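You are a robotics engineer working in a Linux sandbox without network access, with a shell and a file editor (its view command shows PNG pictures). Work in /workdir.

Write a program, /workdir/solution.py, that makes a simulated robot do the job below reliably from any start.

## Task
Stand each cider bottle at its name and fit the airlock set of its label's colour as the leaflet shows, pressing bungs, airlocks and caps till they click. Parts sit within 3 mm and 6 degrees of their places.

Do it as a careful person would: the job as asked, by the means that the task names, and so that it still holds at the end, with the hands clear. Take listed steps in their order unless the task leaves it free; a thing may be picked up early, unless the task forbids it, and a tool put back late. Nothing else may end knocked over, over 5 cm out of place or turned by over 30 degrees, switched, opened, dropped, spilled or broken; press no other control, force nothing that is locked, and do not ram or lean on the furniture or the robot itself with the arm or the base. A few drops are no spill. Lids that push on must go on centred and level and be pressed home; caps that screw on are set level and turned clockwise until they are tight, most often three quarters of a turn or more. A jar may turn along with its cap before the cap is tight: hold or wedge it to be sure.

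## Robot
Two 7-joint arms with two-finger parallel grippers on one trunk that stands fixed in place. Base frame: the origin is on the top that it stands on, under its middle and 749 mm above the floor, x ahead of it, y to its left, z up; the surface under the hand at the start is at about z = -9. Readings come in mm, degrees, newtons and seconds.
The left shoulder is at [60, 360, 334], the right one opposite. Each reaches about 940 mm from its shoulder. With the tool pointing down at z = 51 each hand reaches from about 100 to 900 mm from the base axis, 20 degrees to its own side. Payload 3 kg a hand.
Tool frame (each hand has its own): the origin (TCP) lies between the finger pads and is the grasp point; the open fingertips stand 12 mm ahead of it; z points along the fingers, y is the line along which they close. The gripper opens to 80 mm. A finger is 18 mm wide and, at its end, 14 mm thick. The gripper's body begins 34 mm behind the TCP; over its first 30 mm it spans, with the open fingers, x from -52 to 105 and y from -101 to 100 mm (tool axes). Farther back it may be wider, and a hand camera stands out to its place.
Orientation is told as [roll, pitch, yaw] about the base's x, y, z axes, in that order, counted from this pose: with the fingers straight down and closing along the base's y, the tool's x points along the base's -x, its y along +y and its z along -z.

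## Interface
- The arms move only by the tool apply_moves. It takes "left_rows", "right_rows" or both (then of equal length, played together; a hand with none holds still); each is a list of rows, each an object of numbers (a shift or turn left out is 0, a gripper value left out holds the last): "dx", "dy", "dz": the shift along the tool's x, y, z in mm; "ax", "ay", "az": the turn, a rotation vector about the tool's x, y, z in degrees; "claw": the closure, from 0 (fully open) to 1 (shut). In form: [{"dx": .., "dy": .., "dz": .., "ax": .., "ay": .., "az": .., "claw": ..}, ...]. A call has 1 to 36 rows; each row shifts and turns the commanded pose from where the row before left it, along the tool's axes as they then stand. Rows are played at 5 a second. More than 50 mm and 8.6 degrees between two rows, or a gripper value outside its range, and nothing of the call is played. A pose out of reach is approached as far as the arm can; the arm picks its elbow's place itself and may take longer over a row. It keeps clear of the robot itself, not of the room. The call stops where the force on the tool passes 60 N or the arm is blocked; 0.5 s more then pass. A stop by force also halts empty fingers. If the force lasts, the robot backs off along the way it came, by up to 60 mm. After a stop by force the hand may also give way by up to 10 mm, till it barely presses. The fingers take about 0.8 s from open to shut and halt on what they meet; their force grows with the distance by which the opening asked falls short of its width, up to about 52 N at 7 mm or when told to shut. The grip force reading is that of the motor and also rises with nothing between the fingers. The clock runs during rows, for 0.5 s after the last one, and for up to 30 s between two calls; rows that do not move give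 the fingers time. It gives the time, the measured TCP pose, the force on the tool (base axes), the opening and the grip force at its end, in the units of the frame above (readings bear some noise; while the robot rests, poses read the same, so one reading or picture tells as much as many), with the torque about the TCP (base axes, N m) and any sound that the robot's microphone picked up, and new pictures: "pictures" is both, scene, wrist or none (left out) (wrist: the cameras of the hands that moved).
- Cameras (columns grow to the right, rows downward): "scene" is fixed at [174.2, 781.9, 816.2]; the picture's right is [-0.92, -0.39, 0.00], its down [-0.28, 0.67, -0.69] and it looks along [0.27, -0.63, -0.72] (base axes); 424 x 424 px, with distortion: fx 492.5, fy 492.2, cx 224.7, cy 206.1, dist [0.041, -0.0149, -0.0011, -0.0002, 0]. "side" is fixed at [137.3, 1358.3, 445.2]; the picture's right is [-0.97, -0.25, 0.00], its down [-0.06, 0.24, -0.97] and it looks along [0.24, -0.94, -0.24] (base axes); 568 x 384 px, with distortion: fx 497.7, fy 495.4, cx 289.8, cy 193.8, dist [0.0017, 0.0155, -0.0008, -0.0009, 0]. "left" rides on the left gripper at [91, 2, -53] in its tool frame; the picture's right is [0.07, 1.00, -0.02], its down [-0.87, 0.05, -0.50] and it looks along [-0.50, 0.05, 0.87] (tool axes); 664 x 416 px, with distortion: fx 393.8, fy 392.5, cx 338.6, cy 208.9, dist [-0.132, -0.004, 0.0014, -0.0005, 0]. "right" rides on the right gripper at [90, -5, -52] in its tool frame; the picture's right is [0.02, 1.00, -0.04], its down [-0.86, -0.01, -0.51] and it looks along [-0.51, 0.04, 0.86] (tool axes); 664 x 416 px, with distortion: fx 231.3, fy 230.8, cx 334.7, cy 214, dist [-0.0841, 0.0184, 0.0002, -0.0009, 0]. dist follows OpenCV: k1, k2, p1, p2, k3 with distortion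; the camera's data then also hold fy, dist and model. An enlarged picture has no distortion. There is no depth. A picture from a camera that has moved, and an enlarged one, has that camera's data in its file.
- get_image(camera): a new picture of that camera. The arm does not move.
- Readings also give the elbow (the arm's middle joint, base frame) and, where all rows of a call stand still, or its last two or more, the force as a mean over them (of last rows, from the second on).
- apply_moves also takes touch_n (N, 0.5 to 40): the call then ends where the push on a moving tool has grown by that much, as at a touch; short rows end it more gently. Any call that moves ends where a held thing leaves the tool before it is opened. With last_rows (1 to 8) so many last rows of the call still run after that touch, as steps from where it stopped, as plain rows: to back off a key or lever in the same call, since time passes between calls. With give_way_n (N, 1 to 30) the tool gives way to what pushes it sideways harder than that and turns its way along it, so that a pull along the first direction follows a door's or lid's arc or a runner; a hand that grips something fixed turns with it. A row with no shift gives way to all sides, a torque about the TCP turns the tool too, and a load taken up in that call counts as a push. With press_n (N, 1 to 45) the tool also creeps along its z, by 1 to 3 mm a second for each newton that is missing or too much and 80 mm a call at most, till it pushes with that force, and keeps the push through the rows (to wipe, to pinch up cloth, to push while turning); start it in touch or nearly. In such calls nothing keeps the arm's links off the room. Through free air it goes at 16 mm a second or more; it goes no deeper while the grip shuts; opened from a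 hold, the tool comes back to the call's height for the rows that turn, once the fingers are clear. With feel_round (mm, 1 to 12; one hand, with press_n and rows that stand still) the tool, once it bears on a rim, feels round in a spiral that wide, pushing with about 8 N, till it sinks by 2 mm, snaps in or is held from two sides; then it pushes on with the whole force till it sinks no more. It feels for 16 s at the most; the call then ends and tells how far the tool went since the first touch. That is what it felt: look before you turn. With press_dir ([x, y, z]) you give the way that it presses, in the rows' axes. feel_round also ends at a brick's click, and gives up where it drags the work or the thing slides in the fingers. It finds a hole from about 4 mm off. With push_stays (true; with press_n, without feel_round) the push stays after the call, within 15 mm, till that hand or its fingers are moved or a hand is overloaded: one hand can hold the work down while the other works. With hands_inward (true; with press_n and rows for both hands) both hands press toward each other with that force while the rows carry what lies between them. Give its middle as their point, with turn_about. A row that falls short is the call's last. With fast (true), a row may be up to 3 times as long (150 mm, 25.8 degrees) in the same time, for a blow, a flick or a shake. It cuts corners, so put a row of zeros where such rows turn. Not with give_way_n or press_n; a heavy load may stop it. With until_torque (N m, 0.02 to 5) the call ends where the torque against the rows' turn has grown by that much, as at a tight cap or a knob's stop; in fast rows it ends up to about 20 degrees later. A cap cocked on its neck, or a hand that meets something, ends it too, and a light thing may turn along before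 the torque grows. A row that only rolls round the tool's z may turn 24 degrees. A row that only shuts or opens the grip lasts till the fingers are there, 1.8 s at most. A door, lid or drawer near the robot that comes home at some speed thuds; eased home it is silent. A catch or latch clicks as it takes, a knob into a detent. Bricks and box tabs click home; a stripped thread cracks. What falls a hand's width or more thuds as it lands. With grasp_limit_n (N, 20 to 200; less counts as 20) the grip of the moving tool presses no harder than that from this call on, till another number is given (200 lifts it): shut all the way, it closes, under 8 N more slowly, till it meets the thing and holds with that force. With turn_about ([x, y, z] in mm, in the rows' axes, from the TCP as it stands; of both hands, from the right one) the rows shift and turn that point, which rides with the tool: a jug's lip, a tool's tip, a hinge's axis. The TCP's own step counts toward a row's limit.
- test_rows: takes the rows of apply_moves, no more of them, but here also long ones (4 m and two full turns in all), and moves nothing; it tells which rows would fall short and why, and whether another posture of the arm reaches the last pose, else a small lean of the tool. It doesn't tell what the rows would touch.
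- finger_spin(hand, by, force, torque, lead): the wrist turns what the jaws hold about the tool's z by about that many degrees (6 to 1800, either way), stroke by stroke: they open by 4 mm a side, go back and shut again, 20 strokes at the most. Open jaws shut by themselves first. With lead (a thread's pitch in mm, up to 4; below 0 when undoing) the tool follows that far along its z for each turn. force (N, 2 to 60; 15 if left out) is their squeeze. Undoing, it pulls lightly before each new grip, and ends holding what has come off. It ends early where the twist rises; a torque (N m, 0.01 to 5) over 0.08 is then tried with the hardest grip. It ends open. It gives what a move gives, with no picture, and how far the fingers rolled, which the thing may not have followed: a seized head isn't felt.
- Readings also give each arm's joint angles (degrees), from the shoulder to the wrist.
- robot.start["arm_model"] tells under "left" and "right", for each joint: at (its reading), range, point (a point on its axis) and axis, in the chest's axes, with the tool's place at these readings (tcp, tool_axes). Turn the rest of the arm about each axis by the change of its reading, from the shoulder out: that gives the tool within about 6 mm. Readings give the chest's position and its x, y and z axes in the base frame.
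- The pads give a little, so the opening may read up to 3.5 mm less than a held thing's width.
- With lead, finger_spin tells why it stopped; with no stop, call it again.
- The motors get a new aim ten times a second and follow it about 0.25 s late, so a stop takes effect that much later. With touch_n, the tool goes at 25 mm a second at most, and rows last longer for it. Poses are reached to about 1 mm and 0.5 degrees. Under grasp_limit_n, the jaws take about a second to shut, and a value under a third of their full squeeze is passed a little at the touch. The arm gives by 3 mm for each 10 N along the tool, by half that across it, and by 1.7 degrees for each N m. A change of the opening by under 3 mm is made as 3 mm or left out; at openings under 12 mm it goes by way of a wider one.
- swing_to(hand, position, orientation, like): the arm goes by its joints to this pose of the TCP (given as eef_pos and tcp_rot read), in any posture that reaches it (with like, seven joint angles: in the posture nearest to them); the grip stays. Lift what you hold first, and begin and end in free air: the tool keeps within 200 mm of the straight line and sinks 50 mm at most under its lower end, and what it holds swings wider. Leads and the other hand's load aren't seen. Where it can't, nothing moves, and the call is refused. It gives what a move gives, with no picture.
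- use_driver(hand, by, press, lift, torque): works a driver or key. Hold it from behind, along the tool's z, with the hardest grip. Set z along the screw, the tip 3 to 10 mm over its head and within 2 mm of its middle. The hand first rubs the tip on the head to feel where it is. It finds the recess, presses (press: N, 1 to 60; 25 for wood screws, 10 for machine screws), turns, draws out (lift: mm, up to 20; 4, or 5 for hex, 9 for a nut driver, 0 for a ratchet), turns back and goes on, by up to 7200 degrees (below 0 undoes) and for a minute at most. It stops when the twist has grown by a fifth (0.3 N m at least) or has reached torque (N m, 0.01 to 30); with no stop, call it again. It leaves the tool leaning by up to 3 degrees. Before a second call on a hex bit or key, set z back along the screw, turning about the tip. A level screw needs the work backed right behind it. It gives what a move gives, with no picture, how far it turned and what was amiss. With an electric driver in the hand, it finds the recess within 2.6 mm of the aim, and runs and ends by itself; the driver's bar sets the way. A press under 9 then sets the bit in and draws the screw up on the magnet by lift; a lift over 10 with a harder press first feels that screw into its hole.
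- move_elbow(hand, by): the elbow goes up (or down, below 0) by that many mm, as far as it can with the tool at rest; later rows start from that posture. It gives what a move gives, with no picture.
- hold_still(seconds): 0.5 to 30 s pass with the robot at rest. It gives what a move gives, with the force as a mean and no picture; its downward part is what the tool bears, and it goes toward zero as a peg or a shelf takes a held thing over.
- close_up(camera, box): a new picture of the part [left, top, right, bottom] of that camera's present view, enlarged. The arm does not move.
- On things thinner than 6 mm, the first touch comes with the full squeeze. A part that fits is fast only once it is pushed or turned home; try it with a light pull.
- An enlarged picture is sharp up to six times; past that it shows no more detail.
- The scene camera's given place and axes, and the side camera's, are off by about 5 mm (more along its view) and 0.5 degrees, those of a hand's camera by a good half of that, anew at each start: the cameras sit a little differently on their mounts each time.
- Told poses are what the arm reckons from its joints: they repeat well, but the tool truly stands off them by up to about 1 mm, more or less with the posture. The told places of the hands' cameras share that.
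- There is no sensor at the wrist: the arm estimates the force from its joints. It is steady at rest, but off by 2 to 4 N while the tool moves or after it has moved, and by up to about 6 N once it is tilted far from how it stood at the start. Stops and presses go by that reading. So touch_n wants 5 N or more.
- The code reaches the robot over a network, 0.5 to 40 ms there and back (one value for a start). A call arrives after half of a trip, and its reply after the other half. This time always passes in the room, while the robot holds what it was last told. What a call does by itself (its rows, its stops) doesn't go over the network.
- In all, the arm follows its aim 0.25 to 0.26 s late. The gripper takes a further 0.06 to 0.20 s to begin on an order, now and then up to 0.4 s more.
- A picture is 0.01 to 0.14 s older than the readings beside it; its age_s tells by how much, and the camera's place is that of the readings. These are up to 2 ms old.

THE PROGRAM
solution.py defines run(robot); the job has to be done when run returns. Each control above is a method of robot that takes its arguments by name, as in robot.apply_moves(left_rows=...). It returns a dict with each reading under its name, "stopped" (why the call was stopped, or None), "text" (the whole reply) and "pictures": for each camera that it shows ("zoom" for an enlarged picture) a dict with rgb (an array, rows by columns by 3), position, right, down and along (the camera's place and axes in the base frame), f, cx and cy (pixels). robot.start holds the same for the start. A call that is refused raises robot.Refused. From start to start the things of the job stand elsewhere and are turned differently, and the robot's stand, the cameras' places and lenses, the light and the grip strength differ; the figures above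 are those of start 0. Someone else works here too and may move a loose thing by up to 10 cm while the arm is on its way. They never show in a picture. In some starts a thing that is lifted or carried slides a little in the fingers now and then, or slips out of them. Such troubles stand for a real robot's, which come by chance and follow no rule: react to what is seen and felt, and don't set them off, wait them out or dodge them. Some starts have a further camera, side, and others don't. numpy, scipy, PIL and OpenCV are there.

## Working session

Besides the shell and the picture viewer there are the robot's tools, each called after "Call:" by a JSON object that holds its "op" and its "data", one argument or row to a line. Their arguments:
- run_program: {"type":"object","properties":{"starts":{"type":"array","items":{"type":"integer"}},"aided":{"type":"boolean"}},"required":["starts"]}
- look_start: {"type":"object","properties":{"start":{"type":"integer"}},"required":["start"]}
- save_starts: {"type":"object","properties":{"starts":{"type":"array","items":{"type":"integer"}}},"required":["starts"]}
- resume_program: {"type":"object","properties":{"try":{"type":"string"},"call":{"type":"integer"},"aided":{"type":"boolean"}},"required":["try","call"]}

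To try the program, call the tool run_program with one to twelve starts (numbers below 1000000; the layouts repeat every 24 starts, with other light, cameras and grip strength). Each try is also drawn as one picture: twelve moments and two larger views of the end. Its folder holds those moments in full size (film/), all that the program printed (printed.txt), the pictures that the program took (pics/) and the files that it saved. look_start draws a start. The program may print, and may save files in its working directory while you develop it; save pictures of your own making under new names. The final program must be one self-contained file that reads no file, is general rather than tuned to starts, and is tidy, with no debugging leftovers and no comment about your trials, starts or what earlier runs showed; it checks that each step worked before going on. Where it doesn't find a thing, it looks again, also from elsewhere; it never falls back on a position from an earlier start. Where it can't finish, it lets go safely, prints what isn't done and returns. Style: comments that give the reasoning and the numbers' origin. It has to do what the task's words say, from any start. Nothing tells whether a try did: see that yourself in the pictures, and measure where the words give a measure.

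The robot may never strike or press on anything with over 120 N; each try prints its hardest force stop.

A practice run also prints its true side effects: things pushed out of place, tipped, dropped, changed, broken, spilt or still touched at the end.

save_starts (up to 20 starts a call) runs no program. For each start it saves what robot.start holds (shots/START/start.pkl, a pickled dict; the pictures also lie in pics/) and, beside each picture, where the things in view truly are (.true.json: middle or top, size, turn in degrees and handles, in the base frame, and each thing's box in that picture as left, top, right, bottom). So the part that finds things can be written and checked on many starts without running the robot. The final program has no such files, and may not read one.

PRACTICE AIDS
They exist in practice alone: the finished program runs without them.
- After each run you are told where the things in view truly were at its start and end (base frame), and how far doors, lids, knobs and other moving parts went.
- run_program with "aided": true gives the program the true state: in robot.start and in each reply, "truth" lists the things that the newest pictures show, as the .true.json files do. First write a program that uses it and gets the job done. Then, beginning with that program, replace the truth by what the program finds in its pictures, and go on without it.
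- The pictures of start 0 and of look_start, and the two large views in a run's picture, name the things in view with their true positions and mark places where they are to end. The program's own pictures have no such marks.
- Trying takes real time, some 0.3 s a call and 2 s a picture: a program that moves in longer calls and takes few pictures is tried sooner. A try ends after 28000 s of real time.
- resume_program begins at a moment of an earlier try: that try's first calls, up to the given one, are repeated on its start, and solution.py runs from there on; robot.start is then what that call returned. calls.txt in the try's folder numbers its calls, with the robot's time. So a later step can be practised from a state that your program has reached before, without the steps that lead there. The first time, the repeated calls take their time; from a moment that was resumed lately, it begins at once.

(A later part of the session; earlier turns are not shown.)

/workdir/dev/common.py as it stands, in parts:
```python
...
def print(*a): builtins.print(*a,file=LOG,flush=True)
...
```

```bash
cd /workdir; cat src/60_hand.py src/70_plan.py
```

```text
# ---------------------------------------------------------------------------------------------
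# Moving a hand
# ---------------------------------------------------------------------------------------------

ROW_KEYS = ("dx", "dy", "dz", "ax", "ay", "az")


class Hand:
    """One hand with its arm and camera: readings, clearances, and moves that keep clear."""

    def __init__(self, name, robot, room):
        self.name, self.robot, self.room = name, robot, room
        self.arm = Arm(robot.start["arm_model"][name], np.array(robot.start["chest position"]))
        self.side = np.sign(self.arm.points[0, 1])
        self.other = None
        self.fence = Cylinder(self.arm.points[0] * (1, 1, 0), UP, 106, 290)  # the robot halts the other hand here
        self.load = None  # the part in the fingers, in the tool's frame
        self.heard = ""
        self.letdowns = []  # tool poses from which something did not work
        self.random = np.random.default_rng(0)
        self.read(robot.start)
        self.came_from = self.posture
        self.told_camera = Picture.of(robot.start["pictures"][name]).carried(-self.axes.T @ self.place, self.axes.T)
        self.camera_error = np.zeros(6)
        # It waits high up on its own side, out of the other arm's way and view.
        outward = turn(UP, 60 * self.side)
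        place, axes = self.arm.points[0] + outward @ (420, 0, 130), outward @ FINGERS_DOWN
        postures = self.arm.solve(place[None], axes[None])[1]
        self.parked = postures[self.arm.awkwardness(postures).argmin()]

    def read(self, reply):
        self.place = np.array(reply[self.name + "_eef_pos"], float)
        self.axes = Rotation.from_euler("xyz", reply[self.name + "_tcp_rot"], degrees=True).as_matrix() @ FINGERS_DOWN
        self.posture = np.array(reply[self.name + "_joint angles"], float)
        self.force = np.array(reply[self.name + "_force"], float)
        self.opening = reply[self.name + "_width"]

    def call(self, control, **arguments):
        reply = getattr(self.robot, control)(**arguments)
        if self.name + "_eef_pos" in reply:
            self.read(reply)
            self.other.read(reply)
        self.heard += str(reply.get("heard") or "")
        if self.load and self.opening < min(grip_width(self.load) / 2, self.load.radius):
            part = self.room.held
            part.foot, part.state, self.load = self.loads[0].foot, "missing", None
            raise Trouble(f"the {part} is not in the fingers")
        return reply

    @property
    def loads(self):
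        """The part in the fingers, if any, in the base frame."""
        return [self.load.carried(self.place, self.axes)] if self.load else []

    # ----- seeing

    @property
    def camera(self):
        """The calibrated camera in the tool's frame."""
        return self.told_camera.corrected(self.camera_error)

    def body(self, posture=None):
        """Centres and radii of the spheres of hand and arm, as they stand or in the given posture."""
        (place,), (axes,), (links,) = self.arm.forward(np.array([self.posture if posture is None else posture]))
        centres, radii = hand_spheres(self.opening)
        return np.vstack([place + centres @ axes.T, links]), np.concatenate([radii, self.arm.radii])

    def look(self, points=None):
        """A picture from this hand's camera: whole, or enlarged round the given points."""
        if points is None:
            data = self.call("get_image", camera=self.name)["pictures"][self.name]
        else:
            camera = self.camera.carried(self.place, self.axes)
            pixels = camera.project(points)
            low, high = np.maximum(pixels.min(0), 0), np.minimum(pixels.max(0), camera.size)
            if (high - low < 8).any():
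                raise Trouble("the place is out of the camera's view")
            half = np.maximum(high - low, camera.size / 6) / 2  # sharp up to six times
            middle = np.clip((low + high) / 2, half, camera.size - half)
            box = [int(v) for v in np.concatenate([middle - half, middle + half]).round()]
            data = self.call("close_up", camera=self.name, box=box)["pictures"]["zoom"]
        picture = Picture.of(data).corrected(self.camera_error)
        within = np.inf if points is None else np.linalg.norm(points - picture.position, axis=1).max()
        hidden = picture.cover(*self.body(), within) | picture.cover(*self.other.body(), within)
        return replace(picture, hidden=hidden, hand=int(self.name == "right"))

    def viewpoints(self, target, eyes, rolls):
        """Tool poses that aim the camera at the target from each eye, at each roll about its axis."""
        frames = np.array([frame_along(unit(target - eye)) for eye in eyes])
        axes = (frames[:, None] @ turn(UP, np.asarray(rolls, float)) @ self.camera.axes.T).reshape(-1, 3, 3)
        return np.repeat(eyes, len(rolls), 0) - axes @ self.camera.position, axes

    # ----- clearances

    def spheres(self, places, axes):
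        """For each tool pose, the centres of the spheres of hand and load; and their radii."""
        centres, radii = hand_spheres(self.opening)
        if self.load:
            centres, radii = (np.concatenate(pair) for pair in zip((centres, radii), self.load.spheres()))
        return places[:, None] + centres @ inverse(axes), radii

    def arm_gaps(self, postures, other_posture=None):
        """For each posture, the links' distance from the room and the whole arm's from the robot."""
        places, axes, links = self.arm.forward(postures)
        moving = self.arm.carriers >= 2
        gap = self.room.gaps(links[:, moving], self.arm.radii[moving]).min(1)
        gap = np.minimum(gap, (links[..., 2] - self.arm.radii).min(1) - self.room.table)
        centres, radii = HAND_BODY[26:, :3], HAND_BODY[26:, 3] + 8
        centres, radii = np.vstack([centres, [(0, -35, -15), (0, 35, -15)]]), np.append(radii, (38, 38))
        hand = places[:, None] + centres @ inverse(axes)
        whole, radii = np.concatenate([links, hand], 1), np.append(self.arm.radii, radii)
        upper, lower = slice(0, 5), slice(12, None)  # shoulder and upper arm; wrist and hand
        to_own = np.linalg.norm(whole[:, lower, None] - whole[:, None, upper], axis=-1)
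        gap = np.minimum(gap, (to_own - radii[lower, None] - radii[upper]).min((1, 2)))
        others, other_radii = self.other.body(other_posture)
        to_other = (cdist(whole.reshape(-1, 3), others[46:]) - other_radii[46:] - 25).min(1).reshape(whole.shape[:2])
        return np.minimum(gap, (to_other - radii).min(1))

    def travel_gaps(self, postures):
        """For each posture, the least distance of arm, hand and load from anything."""
        places, axes, _ = self.arm.forward(postures)
        spheres, radii = self.spheres(places, axes)
        gap = np.minimum(self.room.gaps(spheres, radii), spheres[..., 2] - radii - self.room.table).min(1)
        if self.load and self.load.kind == "bottle":  # it is open: never tip it much further than it is
            gap[angle_between(axes @ self.load.axis, UP) > 14 + angle_between(self.loads[0].axis, UP)] = -FAR
        return np.minimum(gap, self.arm_gaps(postures))

    def reach(self, places, axes):
        """For each tool pose, the easiest clear posture and its cost (infinite where there is none)."""
        best, costs = np.tile(self.posture, (len(places), 1)), np.full(len(places), np.inf)
        pose, postures = self.arm.solve(places, axes)
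        cost = self.arm.awkwardness(postures)
        # Clearances are the slow part: find them only for every third of each pose's easiest postures.
        order = np.lexsort((cost, pose))
        rank = np.arange(len(order)) - np.searchsorted(pose[order], pose[order])
        order = order[(rank % 3 == 0) & (rank < 15)]
        if len(order):
            pose, postures, gap = pose[order], postures[order], self.arm_gaps(postures[order], self.other.parked)
            cost = np.where(gap > 10, cost[order] + 2 * np.exp((10 - gap.clip(10)) / 8), np.inf)
            order = np.argsort(-cost)
            best[pose[order]], costs[pose[order]] = postures[order], cost[order]
        return best, costs

    # ----- long moves, by the joints

    def route(self, goal):
        """Postures that lead to the goal on straight lines in the joints, clear of everything."""
        start = self.posture
        ends = np.array([start, goal])
        end_gaps = self.travel_gaps(ends)
        if end_gaps[1] < -5:
            raise Trouble("there is no room where the arm is to go")

        def passable(a, b, margin):
            steps = int(np.abs((b - a) * (1, 1, 1, 1, 0.5, 0.5, 0.3)).sum() / 2.5) + 3
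            line = np.linspace(a, b, steps)
            # The margin all the way or, near an end that has less room, that and more with every degree.
            margins = np.minimum(margin, (end_gaps - 2.5 + 0.15 * cdist(line, ends)).min(1))
            return all((self.travel_gaps(line[some]) >= margins[some]).all()
                       for some in (slice(steps // 2 % 6, None, 6), slice(None)))

        def length(*postures):
            return np.linalg.norm(np.diff(postures, axis=0), axis=1).sum()

        if passable(start, goal, 20):
            return [goal]
        from_start, to_goal = [], []
        for margin, (spread, aside) in product((20, 9), ((0, 0), (12, 0), (0, 150), (25, 0), (45, 0))):
            # Ways lead over things: try raised points of the direct line, then ever wilder ones.
            # From under something they lead sideways, near one of the ends.
            vias = start + self.random.normal(0.5, 2 if aside else 0.4, (60, 1)).clip(0, 1) * (goal - start)
            vias += self.random.normal(0, spread, vias.shape)
            places, axes, _ = self.arm.forward(vias)
            places += self.random.uniform((-aside, -aside, 30), (aside, aside, 280 - aside), places.shape)
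            if self.load and self.load.kind == "bottle":
                axes = shortest_turn(axes @ self.load.axis, UP) @ axes
            vias = self.arm.follow(vias, places, axes, rounds=6)
            vias = vias[self.arm.allowed(vias, 5) & (vias[:, 3] > 45) & (self.travel_gaps(vias) > 20)]
            for via in sorted(vias, key=lambda via: length(start, via, goal))[:25]:
                first, second = passable(start, via, margin), passable(via, goal, margin)
                if first and second:
                    return [via, goal]
                from_start += [via] * first
                to_goal += [via] * second
            pairs = sorted(((a, b) for a in from_start for b in to_goal), key=lambda ab: length(start, *ab, goal))
            for a, b in pairs[:40]:
                if passable(a, b, margin):
                    return [a, b, goal]
        if passable(start, self.came_from, 3):  # out of a tight spot by the way that led into it
            for rest in [[goal]] + [[via, goal] for via in to_goal[:40]]:
                if passable(self.came_from, rest[0], 9):
                    return [self.came_from] + rest
        raise Trouble("there is no clear way for the arm")

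    def swing(self, goal):
        for posture in self.route(goal):
            self.came_from = self.posture
            line = np.linspace(self.posture, posture, 80)
            places, axes, _ = self.arm.forward(line)
            spheres, radii = self.spheres(places, axes)
            steps = np.linalg.norm(np.diff(spheres, axis=0), axis=-1).max(1)
            heights = spheres[..., 2] - radii - self.room.table
            room = np.minimum(self.room.gaps(spheres, radii + 80) + 80, heights).min(1)  # told up to FAR + 80
            at = 0
            while at < len(steps):
                # swing_to does not keep to a given line, so no leg is much longer than the room round it is wide.
                longest = np.maximum(2.5 * np.minimum.accumulate(room[at:])[1:], 70)
                at += max(np.sum(np.cumsum(steps[at:]) < longest), 1)
                if not self.swing_to(line[at], places[at], axes[at]):  # it refuses some poses near the robot
                    self.move(places[at], axes[at])
                if np.linalg.norm(self.place - places[at]) > 8:
                    raise Trouble("the arm did not get where it was sent")

    def swing_to(self, posture, place, axes):
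        orientation = Rotation.from_matrix(axes @ FINGERS_DOWN).as_euler("xyz", degrees=True)
        try:
            self.call("swing_to", hand=self.name, position=place.tolist(), orientation=orientation.tolist(),
                      like=posture.tolist())
        except self.robot.Refused:
            return False
        return True

    def go(self, places, axes, extra=0.0):
        """Swing to the best of these tool poses that is clear and within reach; give its number."""
        postures, costs = self.reach(places, axes)
        costs = costs + extra + np.abs(postures - self.posture).max(1) / 200
        for i in np.argsort(costs)[:np.isfinite(costs).sum()]:
            if self.travel_gaps(postures[i][None])[0] > 15:
                self.swing(postures[i])
                return i
        raise Trouble("no such pose is clear and within reach")

    @property
    def is_parked(self):
        return np.abs(self.posture - self.parked).max() < 10

    def park(self):
        if not self.is_parked:
            self.swing(self.parked)

    # ----- short moves, by rows

    def rows_to(self, place, axes, step):
        rotation = to_rotvec(self.axes.T @ axes)
        count = int(min(34, max(np.linalg.norm(place - self.place) / step, np.linalg.norm(rotation) / 8) + 1))
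        frames = self.axes @ from_rotvec(np.arange(count)[:, None] * rotation / count)
        shifts = inverse(frames) @ (place - self.place) / count
        return [dict(zip(ROW_KEYS, np.append(shift, rotation / count).tolist())) for shift in shifts]

    def play(self, rows, **options):
        return self.call("apply_moves", **{self.name + "_rows": rows}, **options)

    def move(self, place, axes=None, step=20.0, **options):
        """A straight move of the TCP; gives the reason if it was stopped."""
        return self.play(self.rows_to(place, self.axes if axes is None else axes, step), **options)["stopped"]

    def rise(self, by, way=UP):
        """Up along the way. After a push the commanded pose lies deeper than the hand, which takes a second move."""
        goal = self.place + by * way / way[2]
        for _ in range(2):
            if goal[2] - self.place[2] > 3:
                self.move(goal, step=12)

    def press(self):
        """From a touch, push down in steps until something clicks, then ease off; gives whether it clicked.

        The arm gives, so 3 mm add some 6 N. Push fits take up to 42 N, and the reading may be 6 N off.
        """
        touched, unloaded = self.place[2], self.force
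        for _ in range(16):
            if "snap" in self.heard or self.force[2] > 50 or self.place[2] < touched - 8:
                break
            aside = 0.1 * (self.force - unloaded) * (1, 1, 0)  # a slanted hand drifts under load: yield to that
            self.move(self.place + aside - (3 if self.force[2] < 30 else 2) * UP, step=5)
        for _ in range(8):
            if self.force[2] > 10:
                self.move(self.place + 0.3 * (self.force[2] - 4) * UP, step=5)
        return "snap" in self.heard

    def rest(self):
        """Let the arm settle: a picture is up to 0.14 s older than the pose that comes with it."""
        self.call("hold_still", seconds=0.5)

    def open(self, width):
        self.play([{"claw": float(np.clip(1 - width / FULL_OPENING, 0, 1))}])


# ---------------------------------------------------------------------------------------------
# Choosing how to hold a part and from which side to come
# ---------------------------------------------------------------------------------------------

HOVER = 50.0  # the hand comes in a straight line from this far, from where its camera sees the spot
PAD_MIDDLE, PAD_HALF = np.array([0, 0, 3.5]), np.array([9, 0, 8.5])  # the pads, in the tool's frame

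# How far the fingers reach down from a part's top. They stay above the bottle's lip when they hold a
# bung by its flange, above the table with a cap, and let most of a bell hang down into its cup.
GRIP_DEPTHS = {"bottle": 19, "bung": 10, "airlock": 31, "bell": 9, "cap": 9.5}
SLANTS = (0, 12, 20, 27, 35, 43, 49, 55, 62)  # of the fingers against the part's axis
SIDE_GRIPS = {"bung": (20,), "airlock": (38, 70), "bell": (17,), "cap": (6,)}  # from the foot
# For a lying bottle: height, slant and cost. It hangs best from just under its shoulder. Its body only
# just fits in the hand, so the fingers can slant only at its foot.
BOTTLE_GRIPS = ((82, 90, 0), (55, 90, 6), (30, 90, 12), (20, 105, 26), (20, 120, 28), (20, 135, 30))
AWKWARD = 14.0  # costs above this mean a poor view, a joint near its limit, or under 3 mm of room


def slanted(slants):
    """A part's axis in the tool's frame for each slant, to either side, with a cost for each."""
    for slant in sorted({*slants, *np.negative(slants)}):
        # A slant that brings the camera over the hand lets the load hide its seat, so it costs more.
        yield turn(Y, slant) @ -UP, slant / 8 if slant > 0 else -slant / 12 + (slant / 20) ** 2


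def final_grips(part):
    """The ways of holding the part by its top, to fit it: (the part in the tool's frame, a cost)."""
    for axis, cost in slanted(SLANTS):
        top = PAD_MIDDLE + axis * (GRIP_DEPTHS[part.kind] * part.scale - np.abs(axis) @ PAD_HALF)
        # A bottle that is lifted off its side by the neck twists in the fingers, so that is the last resort.
        unsure = part.kind == "bottle" and part.lying
        yield replace(part, foot=top - axis * part.length, axis=axis), cost + AWKWARD * unsure


def between_pads(part, height, axis):
    return replace(part, foot=PAD_MIDDLE - axis * height, axis=axis)


def table_grips(part):
    """The ways of holding the part just to move it about on the table."""
    if not part.lying:
        for held, cost in final_grips(part):
            yield held if part.axis[2] > 0 else held.flipped, cost / 2
    elif part.kind == "bottle":
        for height, slant, cost in BOTTLE_GRIPS:
            for axis, _ in slanted([slant]):
                yield between_pads(part, height * part.scale, axis), cost
    else:
        for (axis, _), height in product(slanted(range(45, 136, 15)), SIDE_GRIPS[part.kind]):
            yield between_pads(part, height * part.scale, axis), 4 * abs(axis[2])
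        # What has rolled against something is pinched end to end; an airlock by its cup, just above the stem.
        begin, ahead = (SUNK["airlock"] * part.scale, FINGERTIP + 7) if part.kind == "airlock" else (0, FINGERTIP - 4)
        for axis in (Y, -Y):
            yield replace(part, foot=ahead * UP - axis * (begin + part.length) / 2, axis=axis), 6


def rough_grips(part):
    """The same and, for a tight spot, grips with the pads' very edge, or askew so that the jaws turn a stubby part."""
    grips = list(table_grips(part))
    if part.lying and part.kind in ("bung", "bell"):
        skews = np.tan(np.radians(np.linspace(-66, 66, 7)))
        grips += [(between_pads(part, part.length / 2, unit(axis + skew * Y)), 8)
                  for axis, skew in product(circle(Y, 15), skews)]
    for (held, cost), aside in product(grips, (0, -7, 7)):  # 2 mm short of the edge
        yield replace(held, foot=held.foot + aside * X), cost + abs(aside)


def pushes(part):
    """The ways of setting the fingertips' lowest edge on the part's top, to press it home."""
    for axis, cost in slanted((0, 15, 30, 45)):
        yield replace(part, foot=PAD_MIDDLE - np.sign(axis) * PAD_HALF - axis * part.length, axis=axis), cost


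def grip_width(held):
    if abs(held.axis[1]) > 0.3:  # askew or end to end: the rim of its top stands out farthest
        return 2 * (abs(held.top[1]) + held.radius * np.hypot(*held.axis[::2]))
    middle = (PAD_MIDDLE - held.foot) @ held.axis
    return 2 * held.radius_at((middle + np.linspace(-8, 8, 9)).clip(1, held.length - 1)).max()


def lift_needed(places, axes, opening, room):
    """By how much these poses have to be raised to keep the fingertips 1.5 mm off the table."""
    corner = PAD_HALF + (opening / 2 + FINGER_THICKNESS) * Y
    lowest = places[..., 2] + axes[..., 2, :] @ PAD_MIDDLE - np.abs(axes[..., 2, :]) @ corner
    return np.maximum(room.table + 1.5 - lowest, 0)


@dataclass
class Station:
    """Where a hand works on a part, the way from there to where it hovers, and its arm's posture while it does."""
    cost: float
    hand: Hand = None
    part: Part = None
    held: Part = None
    place: np.ndarray = None
    axes: np.ndarray = None
    way: np.ndarray = None
    posture: np.ndarray = None
    opening: float = 0.0


def hand_gaps(hand, places, axes, ways, opening, skip):
    """For each pose, the room that the hand has at it and along its way out."""
    centres, radii = hand_spheres(opening)
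    spheres = (places + np.multiply.outer((0, 0.25, 0.55, 1), ways))[:, :, None] + centres @ inverse(axes)
    gap = hand.room.gaps(spheres, radii, skip)
    gap[..., FINGER_SPHERES:] = np.minimum(gap, spheres[..., 2] - radii - hand.room.table)[..., FINGER_SPHERES:] - 2
    return np.minimum(gap, gaps([hand.other.fence], spheres, radii)).min((0, 2))


def find_station(hand, part, held, skip, opening=None, aslant=False):
    """The best of the poses all round the part's axis in which it lies in the hand as held does.

    The hand comes straight down or, if aslant is allowed and something overhangs, along its fingers.
    """
    opening = grip_width(held) + 11 if opening is None else opening
    axes = frame_along(part.axis) @ turn(UP, np.arange(0, 360, 10.0)) @ frame_along(held.axis).T
    axes = axes[(np.abs(axes[:, 2, 1]) < 0.43) & (axes[:, 2, 2] < 0.05)]  # closing within 25 degrees of level
    places, ways = part.foot - axes @ held.foot, np.tile(HOVER * UP, (len(axes), 1))
    lift = lift_needed(places, axes, opening, hand.room)
    places[:, 2] += lift
    gap = hand_gaps(hand, places, axes, ways, opening, skip)
    if aslant:
        ways[gap < 2] = HOVER * unit(0.2 * UP - axes[gap < 2, :, 2])
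        gap = hand_gaps(hand, places, axes, ways, opening, skip)
    roomy = gap > (-1 if hand.load else 1)  # a grip comes out a little other than planned
    roomy &= (lift < 8) | (np.abs(axes[:, 2, 1]) < 0.12)
    places, axes, ways, gap = places[roomy], axes[roomy], ways[roomy], gap[roomy]
    if not len(gap):
        return Station(np.inf)
    above, cost = hand.reach(places + ways, axes)
    below = hand.arm.follow(hand.arm.follow(above, places + ways / 2, axes), places - ways / 5, axes)
    possible = hand.arm.allowed(below, 4) & (below[:, 3] > 40) & (hand.arm_gaps(below, hand.other.parked) > 0)
    if hand.load:
        possible &= hand.travel_gaps(above) > -5
    cost = np.where(possible, np.maximum(cost, hand.arm.awkwardness(below)) + 8 * np.exp(-gap / 5), np.inf)
    # If at all possible from above, and closing level.
    cost += 1 + axes[:, 2, 2] + 5 * (ways[:, 2] < HOVER) + 15 * np.abs(axes[:, 2, 1])
    for place, tried in hand.letdowns:  # the axes differ by 0.6 when they are 25 degrees apart
        cost += 6 * (np.linalg.norm(places - place, axis=1) < 25) * (np.linalg.norm(axes - tried, axis=(1, 2)) < 0.6)
    best = cost.argmin()
    return Station(cost[best], hand, part, held, places[best], axes[best], ways[best], above[best], opening)


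def ways_to_take(hands, part, grips, skip):
    """The stations from which the part can be taken with this family of grips, the best first."""
    stations = []
    for held, cost in grips(part):
        for hand in hands:  # an upright airlock stands in the rack, and has to go straight up
            station = find_station(hand, part, held, [part] + skip, aslant=part.kind != "airlock" or part.lying)
            stations.append(replace(station, cost=station.cost + cost))
    return sorted((station for station in stations if station.cost < np.inf), key=lambda station: station.cost)


def best_take(takes, goal, skip):
    """Of these stations, the one whose grip also serves best at the goal, with the cost of both ends."""
    best = Station(np.inf)
    for take in takes:
        if take.cost < best.cost:
            cost = take.cost + find_station(take.hand, goal, take.held, [take.part] + skip).cost
            best = min(best, replace(take, cost=cost), key=lambda station: station.cost)
    return best


def free_spots(room, part):
    """Places on the table where a part can wait, best first: roomy, and in easy reach of both hands."""
    spots = level_grid([(280, -400), (640, 400)], 40, room.table).reshape(-1, 3)
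    rings = np.multiply.outer((30, 70, 110), circle(UP, 30)) + 15 * UP
    around = room.gaps(spots[:, None, None] + rings, 0.0, [part])
    costs = np.linalg.norm(spots[:, :2] - (430, 0), axis=1) / 15 - around.mean((1, 2))
    usable = (around[:, 0].min(1) > 30) & room.on_table(spots[:, None, None] + rings).all((1, 2))
    chosen = []
    for spot in spots[usable][np.argsort(costs[usable])]:
        if all(np.linalg.norm(spot - other) > 100 for other in chosen):
            chosen.append(spot)
    return chosen


def waiting_poses(room, part):
    """Where and how the part can be set down; the state is "missing" where it will then tip over."""
    spots, state = free_spots(room, part)[:6], "loose"
    tilts = {"bottle": [0] + [90] * int(part.lying), "airlock": [90]}.get(part.kind, [90 * part.lying])
    # Near the table the hand turns what stands on its head by some 70 degrees at the most, enough to tip
    # a bung or a bell. A cap has to be stood on its rim, for which the rack's top gives the room.
    if part.axis[2] < -0.7 and part.kind == "cap":
        spots, tilts = room.on_rack((-0.5, 0.5)), [90]
    elif part.axis[2] < -0.7:
        spots, tilts, state = [spot + 6 * UP for spot in spots], [115], "missing"
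    return [replace(pose, state=state) for spot in spots for pose in resting_poses(part, spot, tilts, 8)]


def plan_move(hands, part, away_from):
    """The best station to take the part from, and the free spot to set it down at."""
    takes = ways_to_take(hands, part, table_grips, [])
    poses = [pose for pose in waiting_poses(hands[0].room, part) if np.linalg.norm(pose.middle - away_from) > 160]
    return min([(Station(np.inf), None)] + [(best_take(takes, pose, []), pose) for pose in poses],
               key=lambda move: move[0].cost)


def gets_shut_in(hands, part):
    """Whether the hands could not get at a small part any more, with what stands in the caddy at its turn."""
    room, caddy, present = hands[0].room, hands[0].room.caddy, hands[0].room.parts
    feet = [caddy.at(well * WELL_PITCH * X - SUNK["bottle"] * UP) for well in WELLS]
    if part.kind == "bottle" or cdist(feet, [part.middle]).min() > 180:  # beyond the hand's reach round its fingers
        return False
    room.parts = [Part("bottle", part.colour, foot, UP, part.scale, "fitted") for foot in feet]
    room.parts += [replace(bottle, kind="airlock", foot=bottle.top) for bottle in room.parts if part.kind != "bung"]
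    takes = ways_to_take(hands, part, table_grips, [])
    room.parts = present
    return not takes or takes[0].cost > 1.3 * AWKWARD


def plan_fetch(hands, part, goal, support, grips):
    """The next station on the part's way to the goal, and where to set down what is taken there (None: at the goal).

    Where one grip won't do, the part is first moved to a free spot with one of the given grips, or else
    a neighbour that hems it in. Before a bottle, whatever it would shut in is moved.
    """
    room = hands[0].room
    others = [other for other in room.parts if other.state == "loose" and other is not part]
    for other in others:
        if part.kind == "bottle" and part.attempts < 5 and gets_shut_in(hands, other):
            best, stopover = plan_move(hands, other, goal.foot)
            if stopover:
                return best, stopover
    best, stopover = best_take(ways_to_take(hands, part, final_grips, []), goal, support), None
    if best.cost < AWKWARD:
        return best, stopover
    takes = ways_to_take(hands, part, grips, [])
    for pose in waiting_poses(room, part):
        first = best_take(takes, pose, [])
        if first.cost < best.cost - 2:
            second = best_take(ways_to_take(hands, pose, final_grips, [part]), goal, [part] + support)
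            if second.cost < best.cost - 2:
                best, stopover = replace(first, cost=max(first.cost, second.cost)), pose
    for other in others:
        if best.cost > AWKWARD and np.linalg.norm(other.middle - part.middle) < 200:
            freed = ways_to_take(hands, part, grips, [other])
            if freed and (not takes or freed[0].cost < takes[0].cost - 3):
                first, pose = plan_move(hands, other, part.middle)
                if first.cost < best.cost - 2:
                    best, stopover = first, pose
    return best, stopover


def pose_for(part, held, axes):
    """The tool's pose, turned as little as can be from these axes, in which held comes to lie on part."""
    axes = shortest_turn(axes @ held.axis, part.axis) @ axes
    return part.foot - axes @ held.foot, axes
```

```bash
cd /workdir; cat src/00_head.py; sed -n 1,120p src/35_things.py; python3 --version
```

```text
"""Stand three cider bottles in their caddy and fit their airlock sets.

Units are mm, degrees and newtons; places are in the base frame unless a name says otherwise.
"""
from contextlib import suppress
from dataclasses import dataclass, replace
from itertools import product

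import cv2
import numpy as np
from scipy import ndimage
from scipy.spatial.distance import cdist
from scipy.spatial.transform import Rotation


# ---------------------------------------------------------------------------------------------
# The things of the job
# ---------------------------------------------------------------------------------------------

# Sizes were measured in enlarged pictures and are those that go with a caddy 300 mm long. The whole
# kit is larger or smaller by one factor, which is found from the caddy.
# Outlines of the turned parts: (radius, height) from the foot's rim to the top's rim.
PROFILES = {
    "bottle": np.array([(27, 0), (30.5, 5), (30.9, 34), (30.9, 82), (30.5, 92), (29, 102), (25, 110), (16, 123),
                        (14.6, 129), (14.6, 143), (15.8, 144.5), (15.8, 149), (15, 150)]),
    "bung": np.array([(8.5, 0), (10.1, 9), (10.1, 13.99), (14, 14), (14, 25), (13, 26)]),
    "airlock": np.array([(3.3, 0), (4.4, 5), (4.4, 21.29), (12.9, 21.3), (16.5, 24.7), (16.5, 45.6), (16.5, 83.3)]),
    "bell": np.array([(10.5, 0), (11.4, 1), (11.4, 33), (10.4, 34)]),
    "cap": np.array([(19.8, 0), (19.8, 11), (18.8, 12)]),
}
PAINTED = {"bottle": 102, "airlock": 45.6}  # clear above this height
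LABEL = (38, 84.5)  # the heights of its edges
BORDERS = {"bottle": LABEL, "airlock": (PAINTED["airlock"],)}  # heights at which the colour changes
SUNK = {"bottle": 24, "bung": 14, "airlock": 21.3, "bell": 49.5, "cap": 9}  # its foot under its support's top
COVERED = {**SUNK, "bell": 12, "cap": 0}  # how much of it cannot be seen then


@dataclass(eq=False)
class Part:
    kind: str
    colour: str
    foot: np.ndarray  # the middle of its lower end
    axis: np.ndarray
    scale: float
    state: str = "missing"  # or loose, held, fitted
    home: bool = False  # it has clicked, or has been seen at its seat
    attempts: int = 0
    squash: tuple = (0.0, 0.0, 0.0)  # in a grip: along the jaws, by the share of its width that it has lost

    def __str__(self):
        return f"{self.colour} {self.kind}"

    @property
    def paint(self):
        return "cider" if self.kind == "bottle" else self.colour

    @property
    def length(self):
        return PROFILES[self.kind][-1, 1] * self.scale

    @property
    def radius(self):
        return PROFILES[self.kind][:, 0].max() * self.scale

    @property
    def middle(self):
        return self.foot + self.axis * self.length / 2

    @property
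    def top(self):
        return self.foot + self.axis * self.length

    @property
    def core_height(self):
        """Of the middle of its coloured body, by which it is found."""
        return {"airlock": 33 * self.scale, "bottle": 55 * self.scale}.get(self.kind, self.length / 2)

    @property
    def core(self):
        return self.foot + self.axis * self.core_height

    @property
    def lying(self):
        return abs(self.axis[2]) < 0.7

    @property
    def flipped(self):
        return replace(self, foot=self.top, axis=-self.axis)

    def radius_at(self, height):
        radii, heights = PROFILES[self.kind].T * self.scale
        return np.interp(height, heights, radii, left=0, right=0)

    def carried(self, place, axes):
        """The same part, so far told in a frame that has this place and these axes."""
        return replace(self, foot=place + axes @ self.foot, axis=axes @ self.axis, squash=axes @ self.squash)

    def turned(self, rotation, pivot):
        return self.carried(pivot - rotation @ pivot, rotation)

    def seen_from(self, place, axes):
        return self.carried(-axes.T @ place, axes.T)

    def solids(self):
        """A stack of cylinders that holds the part."""
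        radii, heights = PROFILES[self.kind].T * self.scale
        steps = (0, *{"bottle": (6, 7), "bung": (2,), "airlock": (2,)}.get(self.kind, ()), len(radii) - 1)
        return [Cylinder(self.foot + self.axis * heights[a], self.axis, radii[a:b + 1].max(), heights[b] - heights[a])
                for a, b in zip(steps, steps[1:])]

    def spheres(self):
        """Small spheres just under the part's surface."""
        heights = np.linspace(2, self.length - 2, int(self.length / 18) + 2)
        ring = circle(self.axis, 60)
        centres = self.foot + heights[:, None, None] * self.axis + (self.radius_at(heights) - 2)[:, None, None] * ring
        return centres.reshape(-1, 3), np.full(centres.size // 3, 3.0)

    def surroundings(self, margin):
        """Corners of a box round the part, to aim a close-up by."""
        signs = np.array([(x, y, z) for x in (-1, 1) for y in (-1, 1) for z in (-1, 1)])
        half = np.array([self.radius, self.radius, self.length / 2]) + margin
        return self.middle + (signs * half) @ frame_along(self.axis).T

    def take_along(self, other, points):
        """Where points of this part get to when it is moved to the other one's place."""
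        rotation = Rotation.from_rotvec(np.cross(self.axis, other.axis)).as_matrix()
        return other.foot + (points - self.foot) @ rotation.T * other.scale / self.scale

    def outline(self, eye, painted=False):
        """Points on the part's silhouette as seen from the eye, and its outward normals there."""
        profile = PROFILES[self.kind]
        profile = (profile[profile[:, 1] <= PAINTED.get(self.kind, np.inf)] if painted else profile) * self.scale
        frame = frame_along(self.axis)
        eye = (eye - self.foot) @ frame
Python 3.13.15
```

```bash
cd /workdir; cat tools/showl.py | head -40; grep -n '^ *9[45][0-9]' runs/040_start5024/calls.txt | cut -c1-220; ls runs/040_start5024 runs/040_start5024/film
```

```text
import sys;sys.path.insert(0,'/workdir/tools')
from dat import *
ims=[];N=None
for a in sys.argv[1:]:
    if 'start' in a: run=a;N=notes(run);continue
    tag,d,tr=N[int(a)];d=big(d);pic=d[0]
    im=pic.rgb[:,:,::-1].copy();im[pic.hidden]=im[pic.hidden]*(1,.8,.8)
    for t,c in zip(d[1:3],((255,255,0),(255,0,255))):
        P=t.outline(pic.position)[0];P=P[pic.depth(P)>20]
        for u in pic.project(P): cv2.circle(im,(int(u[0]*4),int(u[1]*4)),7,c,-1,cv2.LINE_AA,2)
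    ims.append(label(im,f'{run[4:]} {a} {tag}'))
sheet(ims,3,size=(500,400))
940:940 1175.2 s swing_to
941:941 1176.7 s swing_to
942:942 1177.9 s swing_to
943:943 1178.9 s swing_to
944:944 1179.8 s swing_to
945:945 1180.8 s hold_still
946:946 1180.8 s close_up
947:947 1181.0 s close_up
948:948 1182.9 s apply_moves
949:949 1185.5 s apply_moves
950:950 1186.5 s apply_moves
951:951 1188.0 s apply_moves
952:952 1192.9 s apply_moves
953:953 1194.9 s swing_to
954:954 1195.9 s swing_to
955:955 1197.0 s swing_to
956:956 1198.6 s swing_to
957:957 1200.2 s swing_to
958:958 1202.0 s swing_to
959:959 1203.0 s hold_still
runs/040_start5024:
calls.pkl
calls.txt
film
film.png
log.txt
notes.pkl
pics
printed.txt
solution.py

runs/040_start5024/film:
00_0s.png
01_90s.png
02_235s.png
03_553s.png
04_844s.png
05_1284s.png
06_2054s.png
07_2523s.png
08_3104s.png
09_3813s.png
10_4687s.png
11_5725s.png
```

```bash
cd /workdir; python3 tools/showl.py 040_start5024 61 71 72 74 2>&1 | tail -3; grep -n 'rise' src/80_job.py
```

```text
37:            hand.rise(420 - hand.place[2])  # above what has not been seen yet
241:        hand.rise(station.way[2], station.way)
243:            hand.rise(part.length - HOVER + 20)
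261:        hand.rise(HOVER)
345:        hand.rise(HOVER)
408:                    hand.rise((self.station.place + self.station.way - hand.place)[2], self.station.way)
```

View /workdir/view/a.png

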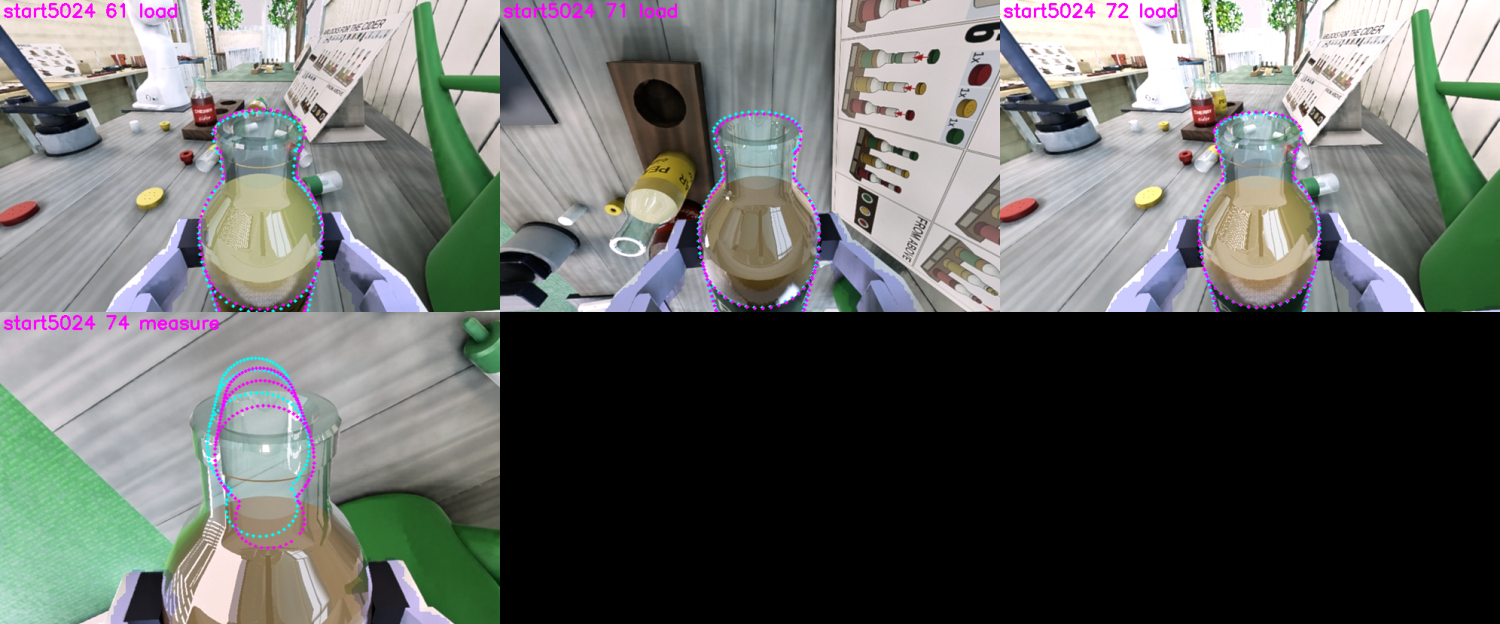

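```bash
cd /workdir; cp solution.py data/stress_build.py; cat > solution.py <<'E'
import numpy as np, cv2
def run(robot):
    def tell(tag, r):
        print(tag, r["t"], r["right_eef_pos"], r["right_tcp_rot"], r["right_force"], r["right_width"], r["right_grip_force"], r.get("stopped"), r.get("heard"))
        for t in r.get("truth") or []:
            if "apple" in str(t) and "bottle" in str(t): print("   ", str(t)[:300])
    def pics(tag):
        for cam in ("right", "scene"):
            r = robot.get_image(camera=cam)
            cv2.imwrite(f"{tag}_{cam}.png", r["pictures"][cam]["rgb"][:, :, ::-1])
            for t in r.get("truth") or []:
                if "bottle" in str(t) and cam == "right": print("   ", str(t)[:200])
    tell("start", robot.start); pics("a")
    r = robot.apply_moves(right_rows=[{"claw": 1 - 70.2 / 80}]); tell("open", r); pics("b")
    from scipy.spatial.transform import Rotation
    R = Rotation.from_euler("xyz", r["right_tcp_rot"], degrees=True).as_matrix() @ np.diag([-1., 1, -1])
    up = R.T @ np.array([0, 0, 10.])
    for i in range(5):
        r = robot.apply_moves(right_rows=[dict(dx=up[0], dy=up[1], dz=up[2])]); tell("up", r)
    pics("c")
    r = robot.apply_moves(right_rows=[{"claw": 0}]); tell("wide", r); pics("d")
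E
```

```text
(no output)
```

Call:
{"op": "resume_program", "data": {
  "try": "040_start5024",
  "call": 949,
  "aided": true
}}

```text
start 5024: the program ran to its end; ended at 1192 s after 15 calls; force stops 0; side effects: al apple is still touched; picture: runs/041_start5024/film.png
truly, at the start (base frame, mm): bottle caddy middle [322.0, 197.0, 10.0], turned -92.0 degrees; apple cider bottle middle [283.0, 591.0, 66.0], turned -29.0 degrees; airlock bell middle [164.0, -63.0, 11.0], turned 95.0 degrees; pear cider bottle middle [288.0, 394.0, 66.0], turned -142.0 degrees; airlock bell middle [456.0, 152.0, 11.0], turned -113.0 degrees; cherry cider bottle middle [411.0, 422.0, 66.0], turned -159.0 degrees; airlock bell middle [105.0, 90.0, 11.0], turned 56.0 degrees; green bung middle [219.0, -96.0, 7.0], turned 18.0 degrees; green airlock middle [585.0, -106.0, 10.0], turned -156.0 degrees; green airlock cap middle [262.0, -260.0, 0.0], turned 46.0 degrees; yellow bung middle [188.0, 105.0, 7.0], turned 67.0 degrees; yellow airlock middle [384.0, -34.0, 10.0], turned 82.0 degrees; yellow airlock cap middle [323.0, -153.0, 0.0], turned 126.0 degrees; red bung middle [334.0, -47.0, 7.0], turned -80.0 degrees; red airlock middle [554.0, -6.0, 10.0], turned 125.0 degrees; red airlock cap middle [143.0, -201.0, 0.0], turned -1.0 degrees
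truly, at the end (base frame, mm): bottle caddy middle [322.0, 197.0, 10.0], turned -92.0 degrees; apple cider bottle middle [530.0, -278.0, 115.0], turned -145.0 degrees; airlock bell middle [526.0, 81.0, 5.0], turned -122.0 degrees; pear cider bottle middle [322.0, 196.0, 74.0], turned -160.0 degrees; airlock bell middle [439.0, 122.0, 5.0], turned -45.0 degrees; cherry cider bottle middle [318.0, 102.0, 74.0], turned 141.0 degrees; airlock bell middle [105.0, 90.0, 11.0], turned 56.0 degrees; green bung middle [402.0, -280.0, 7.0], turned -1.0 degrees; green airlock middle [585.0, -106.0, 10.0], turned -156.0 degrees; green airlock cap middle [321.0, -361.0, 0.0], turned 47.0 degrees; yellow bung middle [188.0, 105.0, 7.0], turned 67.0 degrees; yellow airlock middle [384.0, -34.0, 10.0], turned 82.0 degrees; yellow airlock cap middle [323.0, -153.0, 0.0], turned 126.0 degrees; red bung middle [334.0, -47.0, 7.0], turned -80.0 degrees; red airlock middle [554.0, -6.0, 10.0], turned 125.0 degrees; red airlock cap middle [143.0, -201.0, 0.0], turned -1.0 degrees
 76.0], 'size': [59.0, 59.0, 144.0], 'yaw': -146.0, 'tilt': 1, 'foot_top_z': [3.0, 148.0]}
up 1188.3 [520.7, -283.8, 91.8] [-33.1, 89.7, -113.3] [2.1, 1.9, -7.8] 70.6 0.1 None None
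    {'name': 'apple cider bottle', 'centre': [527.0, -279.0, 86.0], 'size': [59.0, 59.0, 144.0], 'yaw': -145.0, 'tilt': 1, 'foot_top_z': [13.0, 158.0]}
up 1189.0 [520.2, -283.8, 101.9] [-34.2, 89.7, -114.4] [2.1, 1.9, -8.5] 70.6 0.1 None None
    {'name': 'apple cider bottle', 'centre': [526.0, -279.0, 95.0], 'size': [59.0, 59.0, 144.0], 'yaw': -146.0, 'tilt': 1, 'foot_top_z': [23.0, 168.0]}
up 1189.7 [520.2, -283.8, 111.4] [-31.9, 89.7, -112.2] [1.7, 1.4, -9.1] 70.6 0.0 None None
    {'name': 'apple cider bottle', 'centre': [526.0, -279.0, 105.0], 'size': [59.0, 59.0, 144.0], 'yaw': -146.0, 'tilt': 1, 'foot_top_z': [33.0, 178.0]}
up 1190.5 [519.7, -283.8, 121.8] [-40.6, 89.7, -120.9] [1.9, 1.4, -8.6] 70.6 0.1 None None
    {'name': 'apple cider bottle', 'centre': [526.0, -279.0, 116.0], 'size': [59.0, 59.0, 144.0], 'yaw': -145.0, 'tilt': 1, 'foot_top_z': [43.0, 188.0]}
    {'name': 'bottle caddy', 'centre': [322.0, 197.0, 10.0], 'size': [287.0, 96.0, 31.0], 'yaw': -92.0, 'tilt': 0, 'foot_top_z': [-6.0, 25.0]}
    {'name': 'apple cider bottle', 'centre': [526.0, -279.0, 116.0], 'size': [59.0, 59.0, 144.0], 'yaw': -145.0, 'tilt': 1, 'foot_top_z': [43.0, 188.0]}
    {'name': 'pear cider bottle', 'centre': [322.0, 196.0, 74.0], 'size': [59.0, 59.0, 144.0], 'yaw': -160.0, 'tilt': 0, 'foot_top_z': [2.0, 146.0]}
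    {'name': 'cherry cider bottle', 'centre': [318.0, 102.0, 74.0], 'size': [59.0, 59.0, 144.0], 'yaw': 141.0, 'tilt': 0, 'foot_top_z': [2.0, 146.0]}
wide 1191.9 [519.7, -284.0, 120.9] [-45.6, 89.6, -125.8] [1.7, 1.5, -7.7] 79.5 0.1 None None
    {'name': 'apple cider bottle', 'centre': [530.0, -278.0, 115.0], 'size': [59.0, 59.0, 144.0], 'yaw': -145.0, 'tilt': 1, 'foot_top_z': [42.0, 187.0]}
    {'name': 'bottle caddy', 'centre': [322.0, 197.0, 10.0], 'size': [287.0, 96.0, 31.0], 'yaw': -92.0, 'tilt': 0, 'foot_top_z': [-6.0, 25.0]}
    {'name': 'apple cider bottle', 'centre': [530.0, -278.0, 115.0], 'size': [59.0, 59.0, 144.0], 'yaw': -145.0, 'tilt': 1, 'foot_top_z': [42.0, 187.0]}
    {'name': 'pear cider bottle', 'centre': [322.0, 196.0, 74.0], 'size': [59.0, 59.0, 144.0], 'yaw': -160.0, 'tilt': 0, 'foot_top_z': [2.0, 146.0]}
    {'name': 'cherry cider bottle', 'centre': [318.0, 102.0, 74.0], 'size': [59.0, 59.0, 144.0], 'yaw': 141.0, 'tilt': 0, 'foot_top_z': [2.0, 146.0]}
```

```bash
cd /workdir; grep -v "pear\|cherry\|caddy" runs/041_start5024/printed.txt | cut -c1-200; python3 - <<'E'
import cv2,numpy as np
ims=[cv2.imread(f'runs/041_start5024/{t}_right.png') for t in 'abcd']
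cv2.imwrite('view/a.png',np.vstack([np.hstack(ims[:2]),np.hstack(ims[2:])]))
E
```

```text
start 1185.5 [520.8, -284.1, 72.8] [-30.5, 89.8, -110.7] [1.6, 1.8, -4.3] 58.7 57.1 stopped in row 9 (right hand): the force on the tool changed by as much as was asked; the commanded pose now lies on
    {'name': 'apple cider bottle', 'centre': [521.0, -280.0, 67.0], 'size': [59.0, 59.0, 144.0], 'yaw': -146.0, 'tilt': 1, 'foot_top_z': [-6.0, 139.0]}
    {'name': 'apple cider bottle', 'centre': [521.0, -280.0, 67.0], 'size': [59.0, 59.0, 144.0], 'yaw': -146.0, 'tilt': 1, 'foot_top_z': [-6.0, 139.0]}
open 1186.6 [520.8, -284.0, 72.6] [-18.5, 90.0, -98.8] [1.4, 1.6, -1.5] 70.6 0.1 None None
    {'name': 'apple cider bottle', 'centre': [527.0, -279.0, 67.0], 'size': [59.0, 59.0, 144.0], 'yaw': -146.0, 'tilt': 1, 'foot_top_z': [-6.0, 139.0]}
    {'name': 'apple cider bottle', 'centre': [527.0, -279.0, 67.0], 'size': [59.0, 59.0, 144.0], 'yaw': -146.0, 'tilt': 1, 'foot_top_z': [-6.0, 139.0]}
up 1187.5 [519.8, -284.1, 81.9] [-35.7, 89.7, -115.9] [1.4, 1.9, -8.1] 70.6 0.1 None None
    {'name': 'apple cider bottle', 'centre': [526.0, -279.0, 76.0], 'size': [59.0, 59.0, 144.0], 'yaw': -146.0, 'tilt': 1, 'foot_top_z': [3.0, 148.0]}
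up 1188.3 [520.7, -283.8, 91.8] [-33.1, 89.7, -113.3] [2.1, 1.9, -7.8] 70.6 0.1 None None
    {'name': 'apple cider bottle', 'centre': [527.0, -279.0, 86.0], 'size': [59.0, 59.0, 144.0], 'yaw': -145.0, 'tilt': 1, 'foot_top_z': [13.0, 158.0]}
up 1189.0 [520.2, -283.8, 101.9] [-34.2, 89.7, -114.4] [2.1, 1.9, -8.5] 70.6 0.1 None None
    {'name': 'apple cider bottle', 'centre': [526.0, -279.0, 95.0], 'size': [59.0, 59.0, 144.0], 'yaw': -146.0, 'tilt': 1, 'foot_top_z': [23.0, 168.0]}
up 1189.7 [520.2, -283.8, 111.4] [-31.9, 89.7, -112.2] [1.7, 1.4, -9.1] 70.6 0.0 None None
    {'name': 'apple cider bottle', 'centre': [526.0, -279.0, 105.0], 'size': [59.0, 59.0, 144.0], 'yaw': -146.0, 'tilt': 1, 'foot_top_z': [33.0, 178.0]}
up 1190.5 [519.7, -283.8, 121.8] [-40.6, 89.7, -120.9] [1.9, 1.4, -8.6] 70.6 0.1 None None
    {'name': 'apple cider bottle', 'centre': [526.0, -279.0, 116.0], 'size': [59.0, 59.0, 144.0], 'yaw': -145.0, 'tilt': 1, 'foot_top_z': [43.0, 188.0]}
    {'name': 'apple cider bottle', 'centre': [526.0, -279.0, 116.0], 'size': [59.0, 59.0, 144.0], 'yaw': -145.0, 'tilt': 1, 'foot_top_z': [43.0, 188.0]}
wide 1191.9 [519.7, -284.0, 120.9] [-45.6, 89.6, -125.8] [1.7, 1.5, -7.7] 79.5 0.1 None None
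    {'name': 'apple cider bottle', 'centre': [530.0, -278.0, 115.0], 'size': [59.0, 59.0, 144.0], 'yaw': -145.0, 'tilt': 1, 'foot_top_z': [42.0, 187.0]}
    {'name': 'apple cider bottle', 'centre': [530.0, -278.0, 115.0], 'size': [59.0, 59.0, 144.0], 'yaw': -145.0, 'tilt': 1, 'foot_top_z': [42.0, 187.0]}
```

View /workdir/view/a.png

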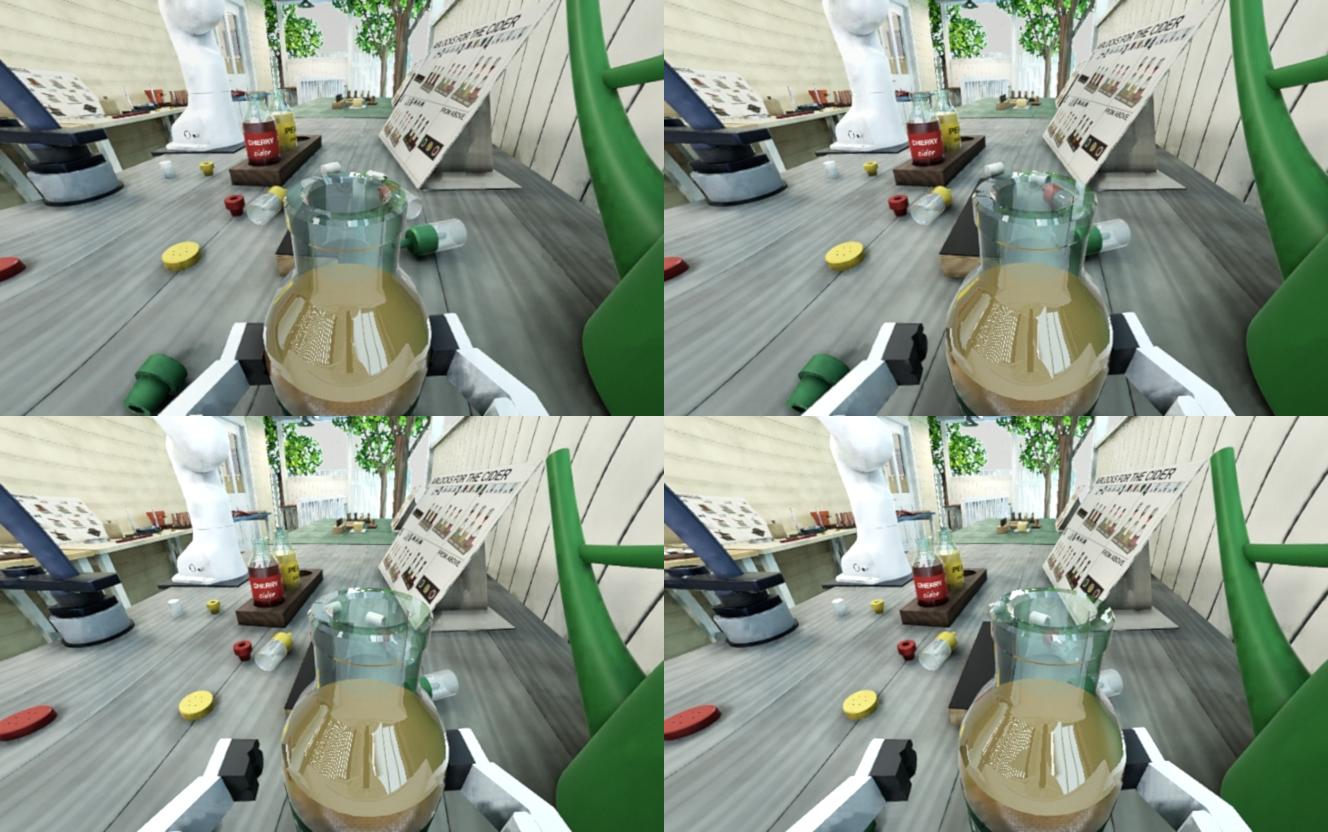

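```bash
cd /workdir; cat > solution.py <<'E'
import numpy as np, cv2
from scipy.spatial.transform import Rotation
def run(robot):
    def tell(tag, r):
        b = [t for t in r.get("truth") or [] if "apple cider" in t["name"]]
        print(tag, r["right_eef_pos"], r["right_force"], r["right_width"], (r.get("stopped") or "")[:30], [(t["centre"], t["tilt"]) for t in b])
    robot.get_image(camera="right")
    r = robot.apply_moves(right_rows=[{"claw": 1 - 70.2 / 80}]); tell("open", r)
    R = Rotation.from_euler("xyz", r["right_tcp_rot"], degrees=True).as_matrix() @ np.diag([-1., 1, -1])
    up = R.T @ np.array([0, 0, 1.])
    def go(v, n, tag, **k):
        r = robot.apply_moves(right_rows=[dict(dx=v[0], dy=v[1], dz=v[2])] * n, **k); tell(tag, r)
    for i in range(4): go(-3 * up, 1, "down")
    go(10 * up, 3, "up")
    go(-6 * up, 3, "down")
    r = robot.apply_moves(right_rows=[{"claw": 1}], grasp_limit_n=20); tell("shut", r)
    r = robot.apply_moves(right_rows=[{"claw": 0}]); tell("open", r)
    go(10 * up, 2, "up")
E
```

```text
(no output)
```

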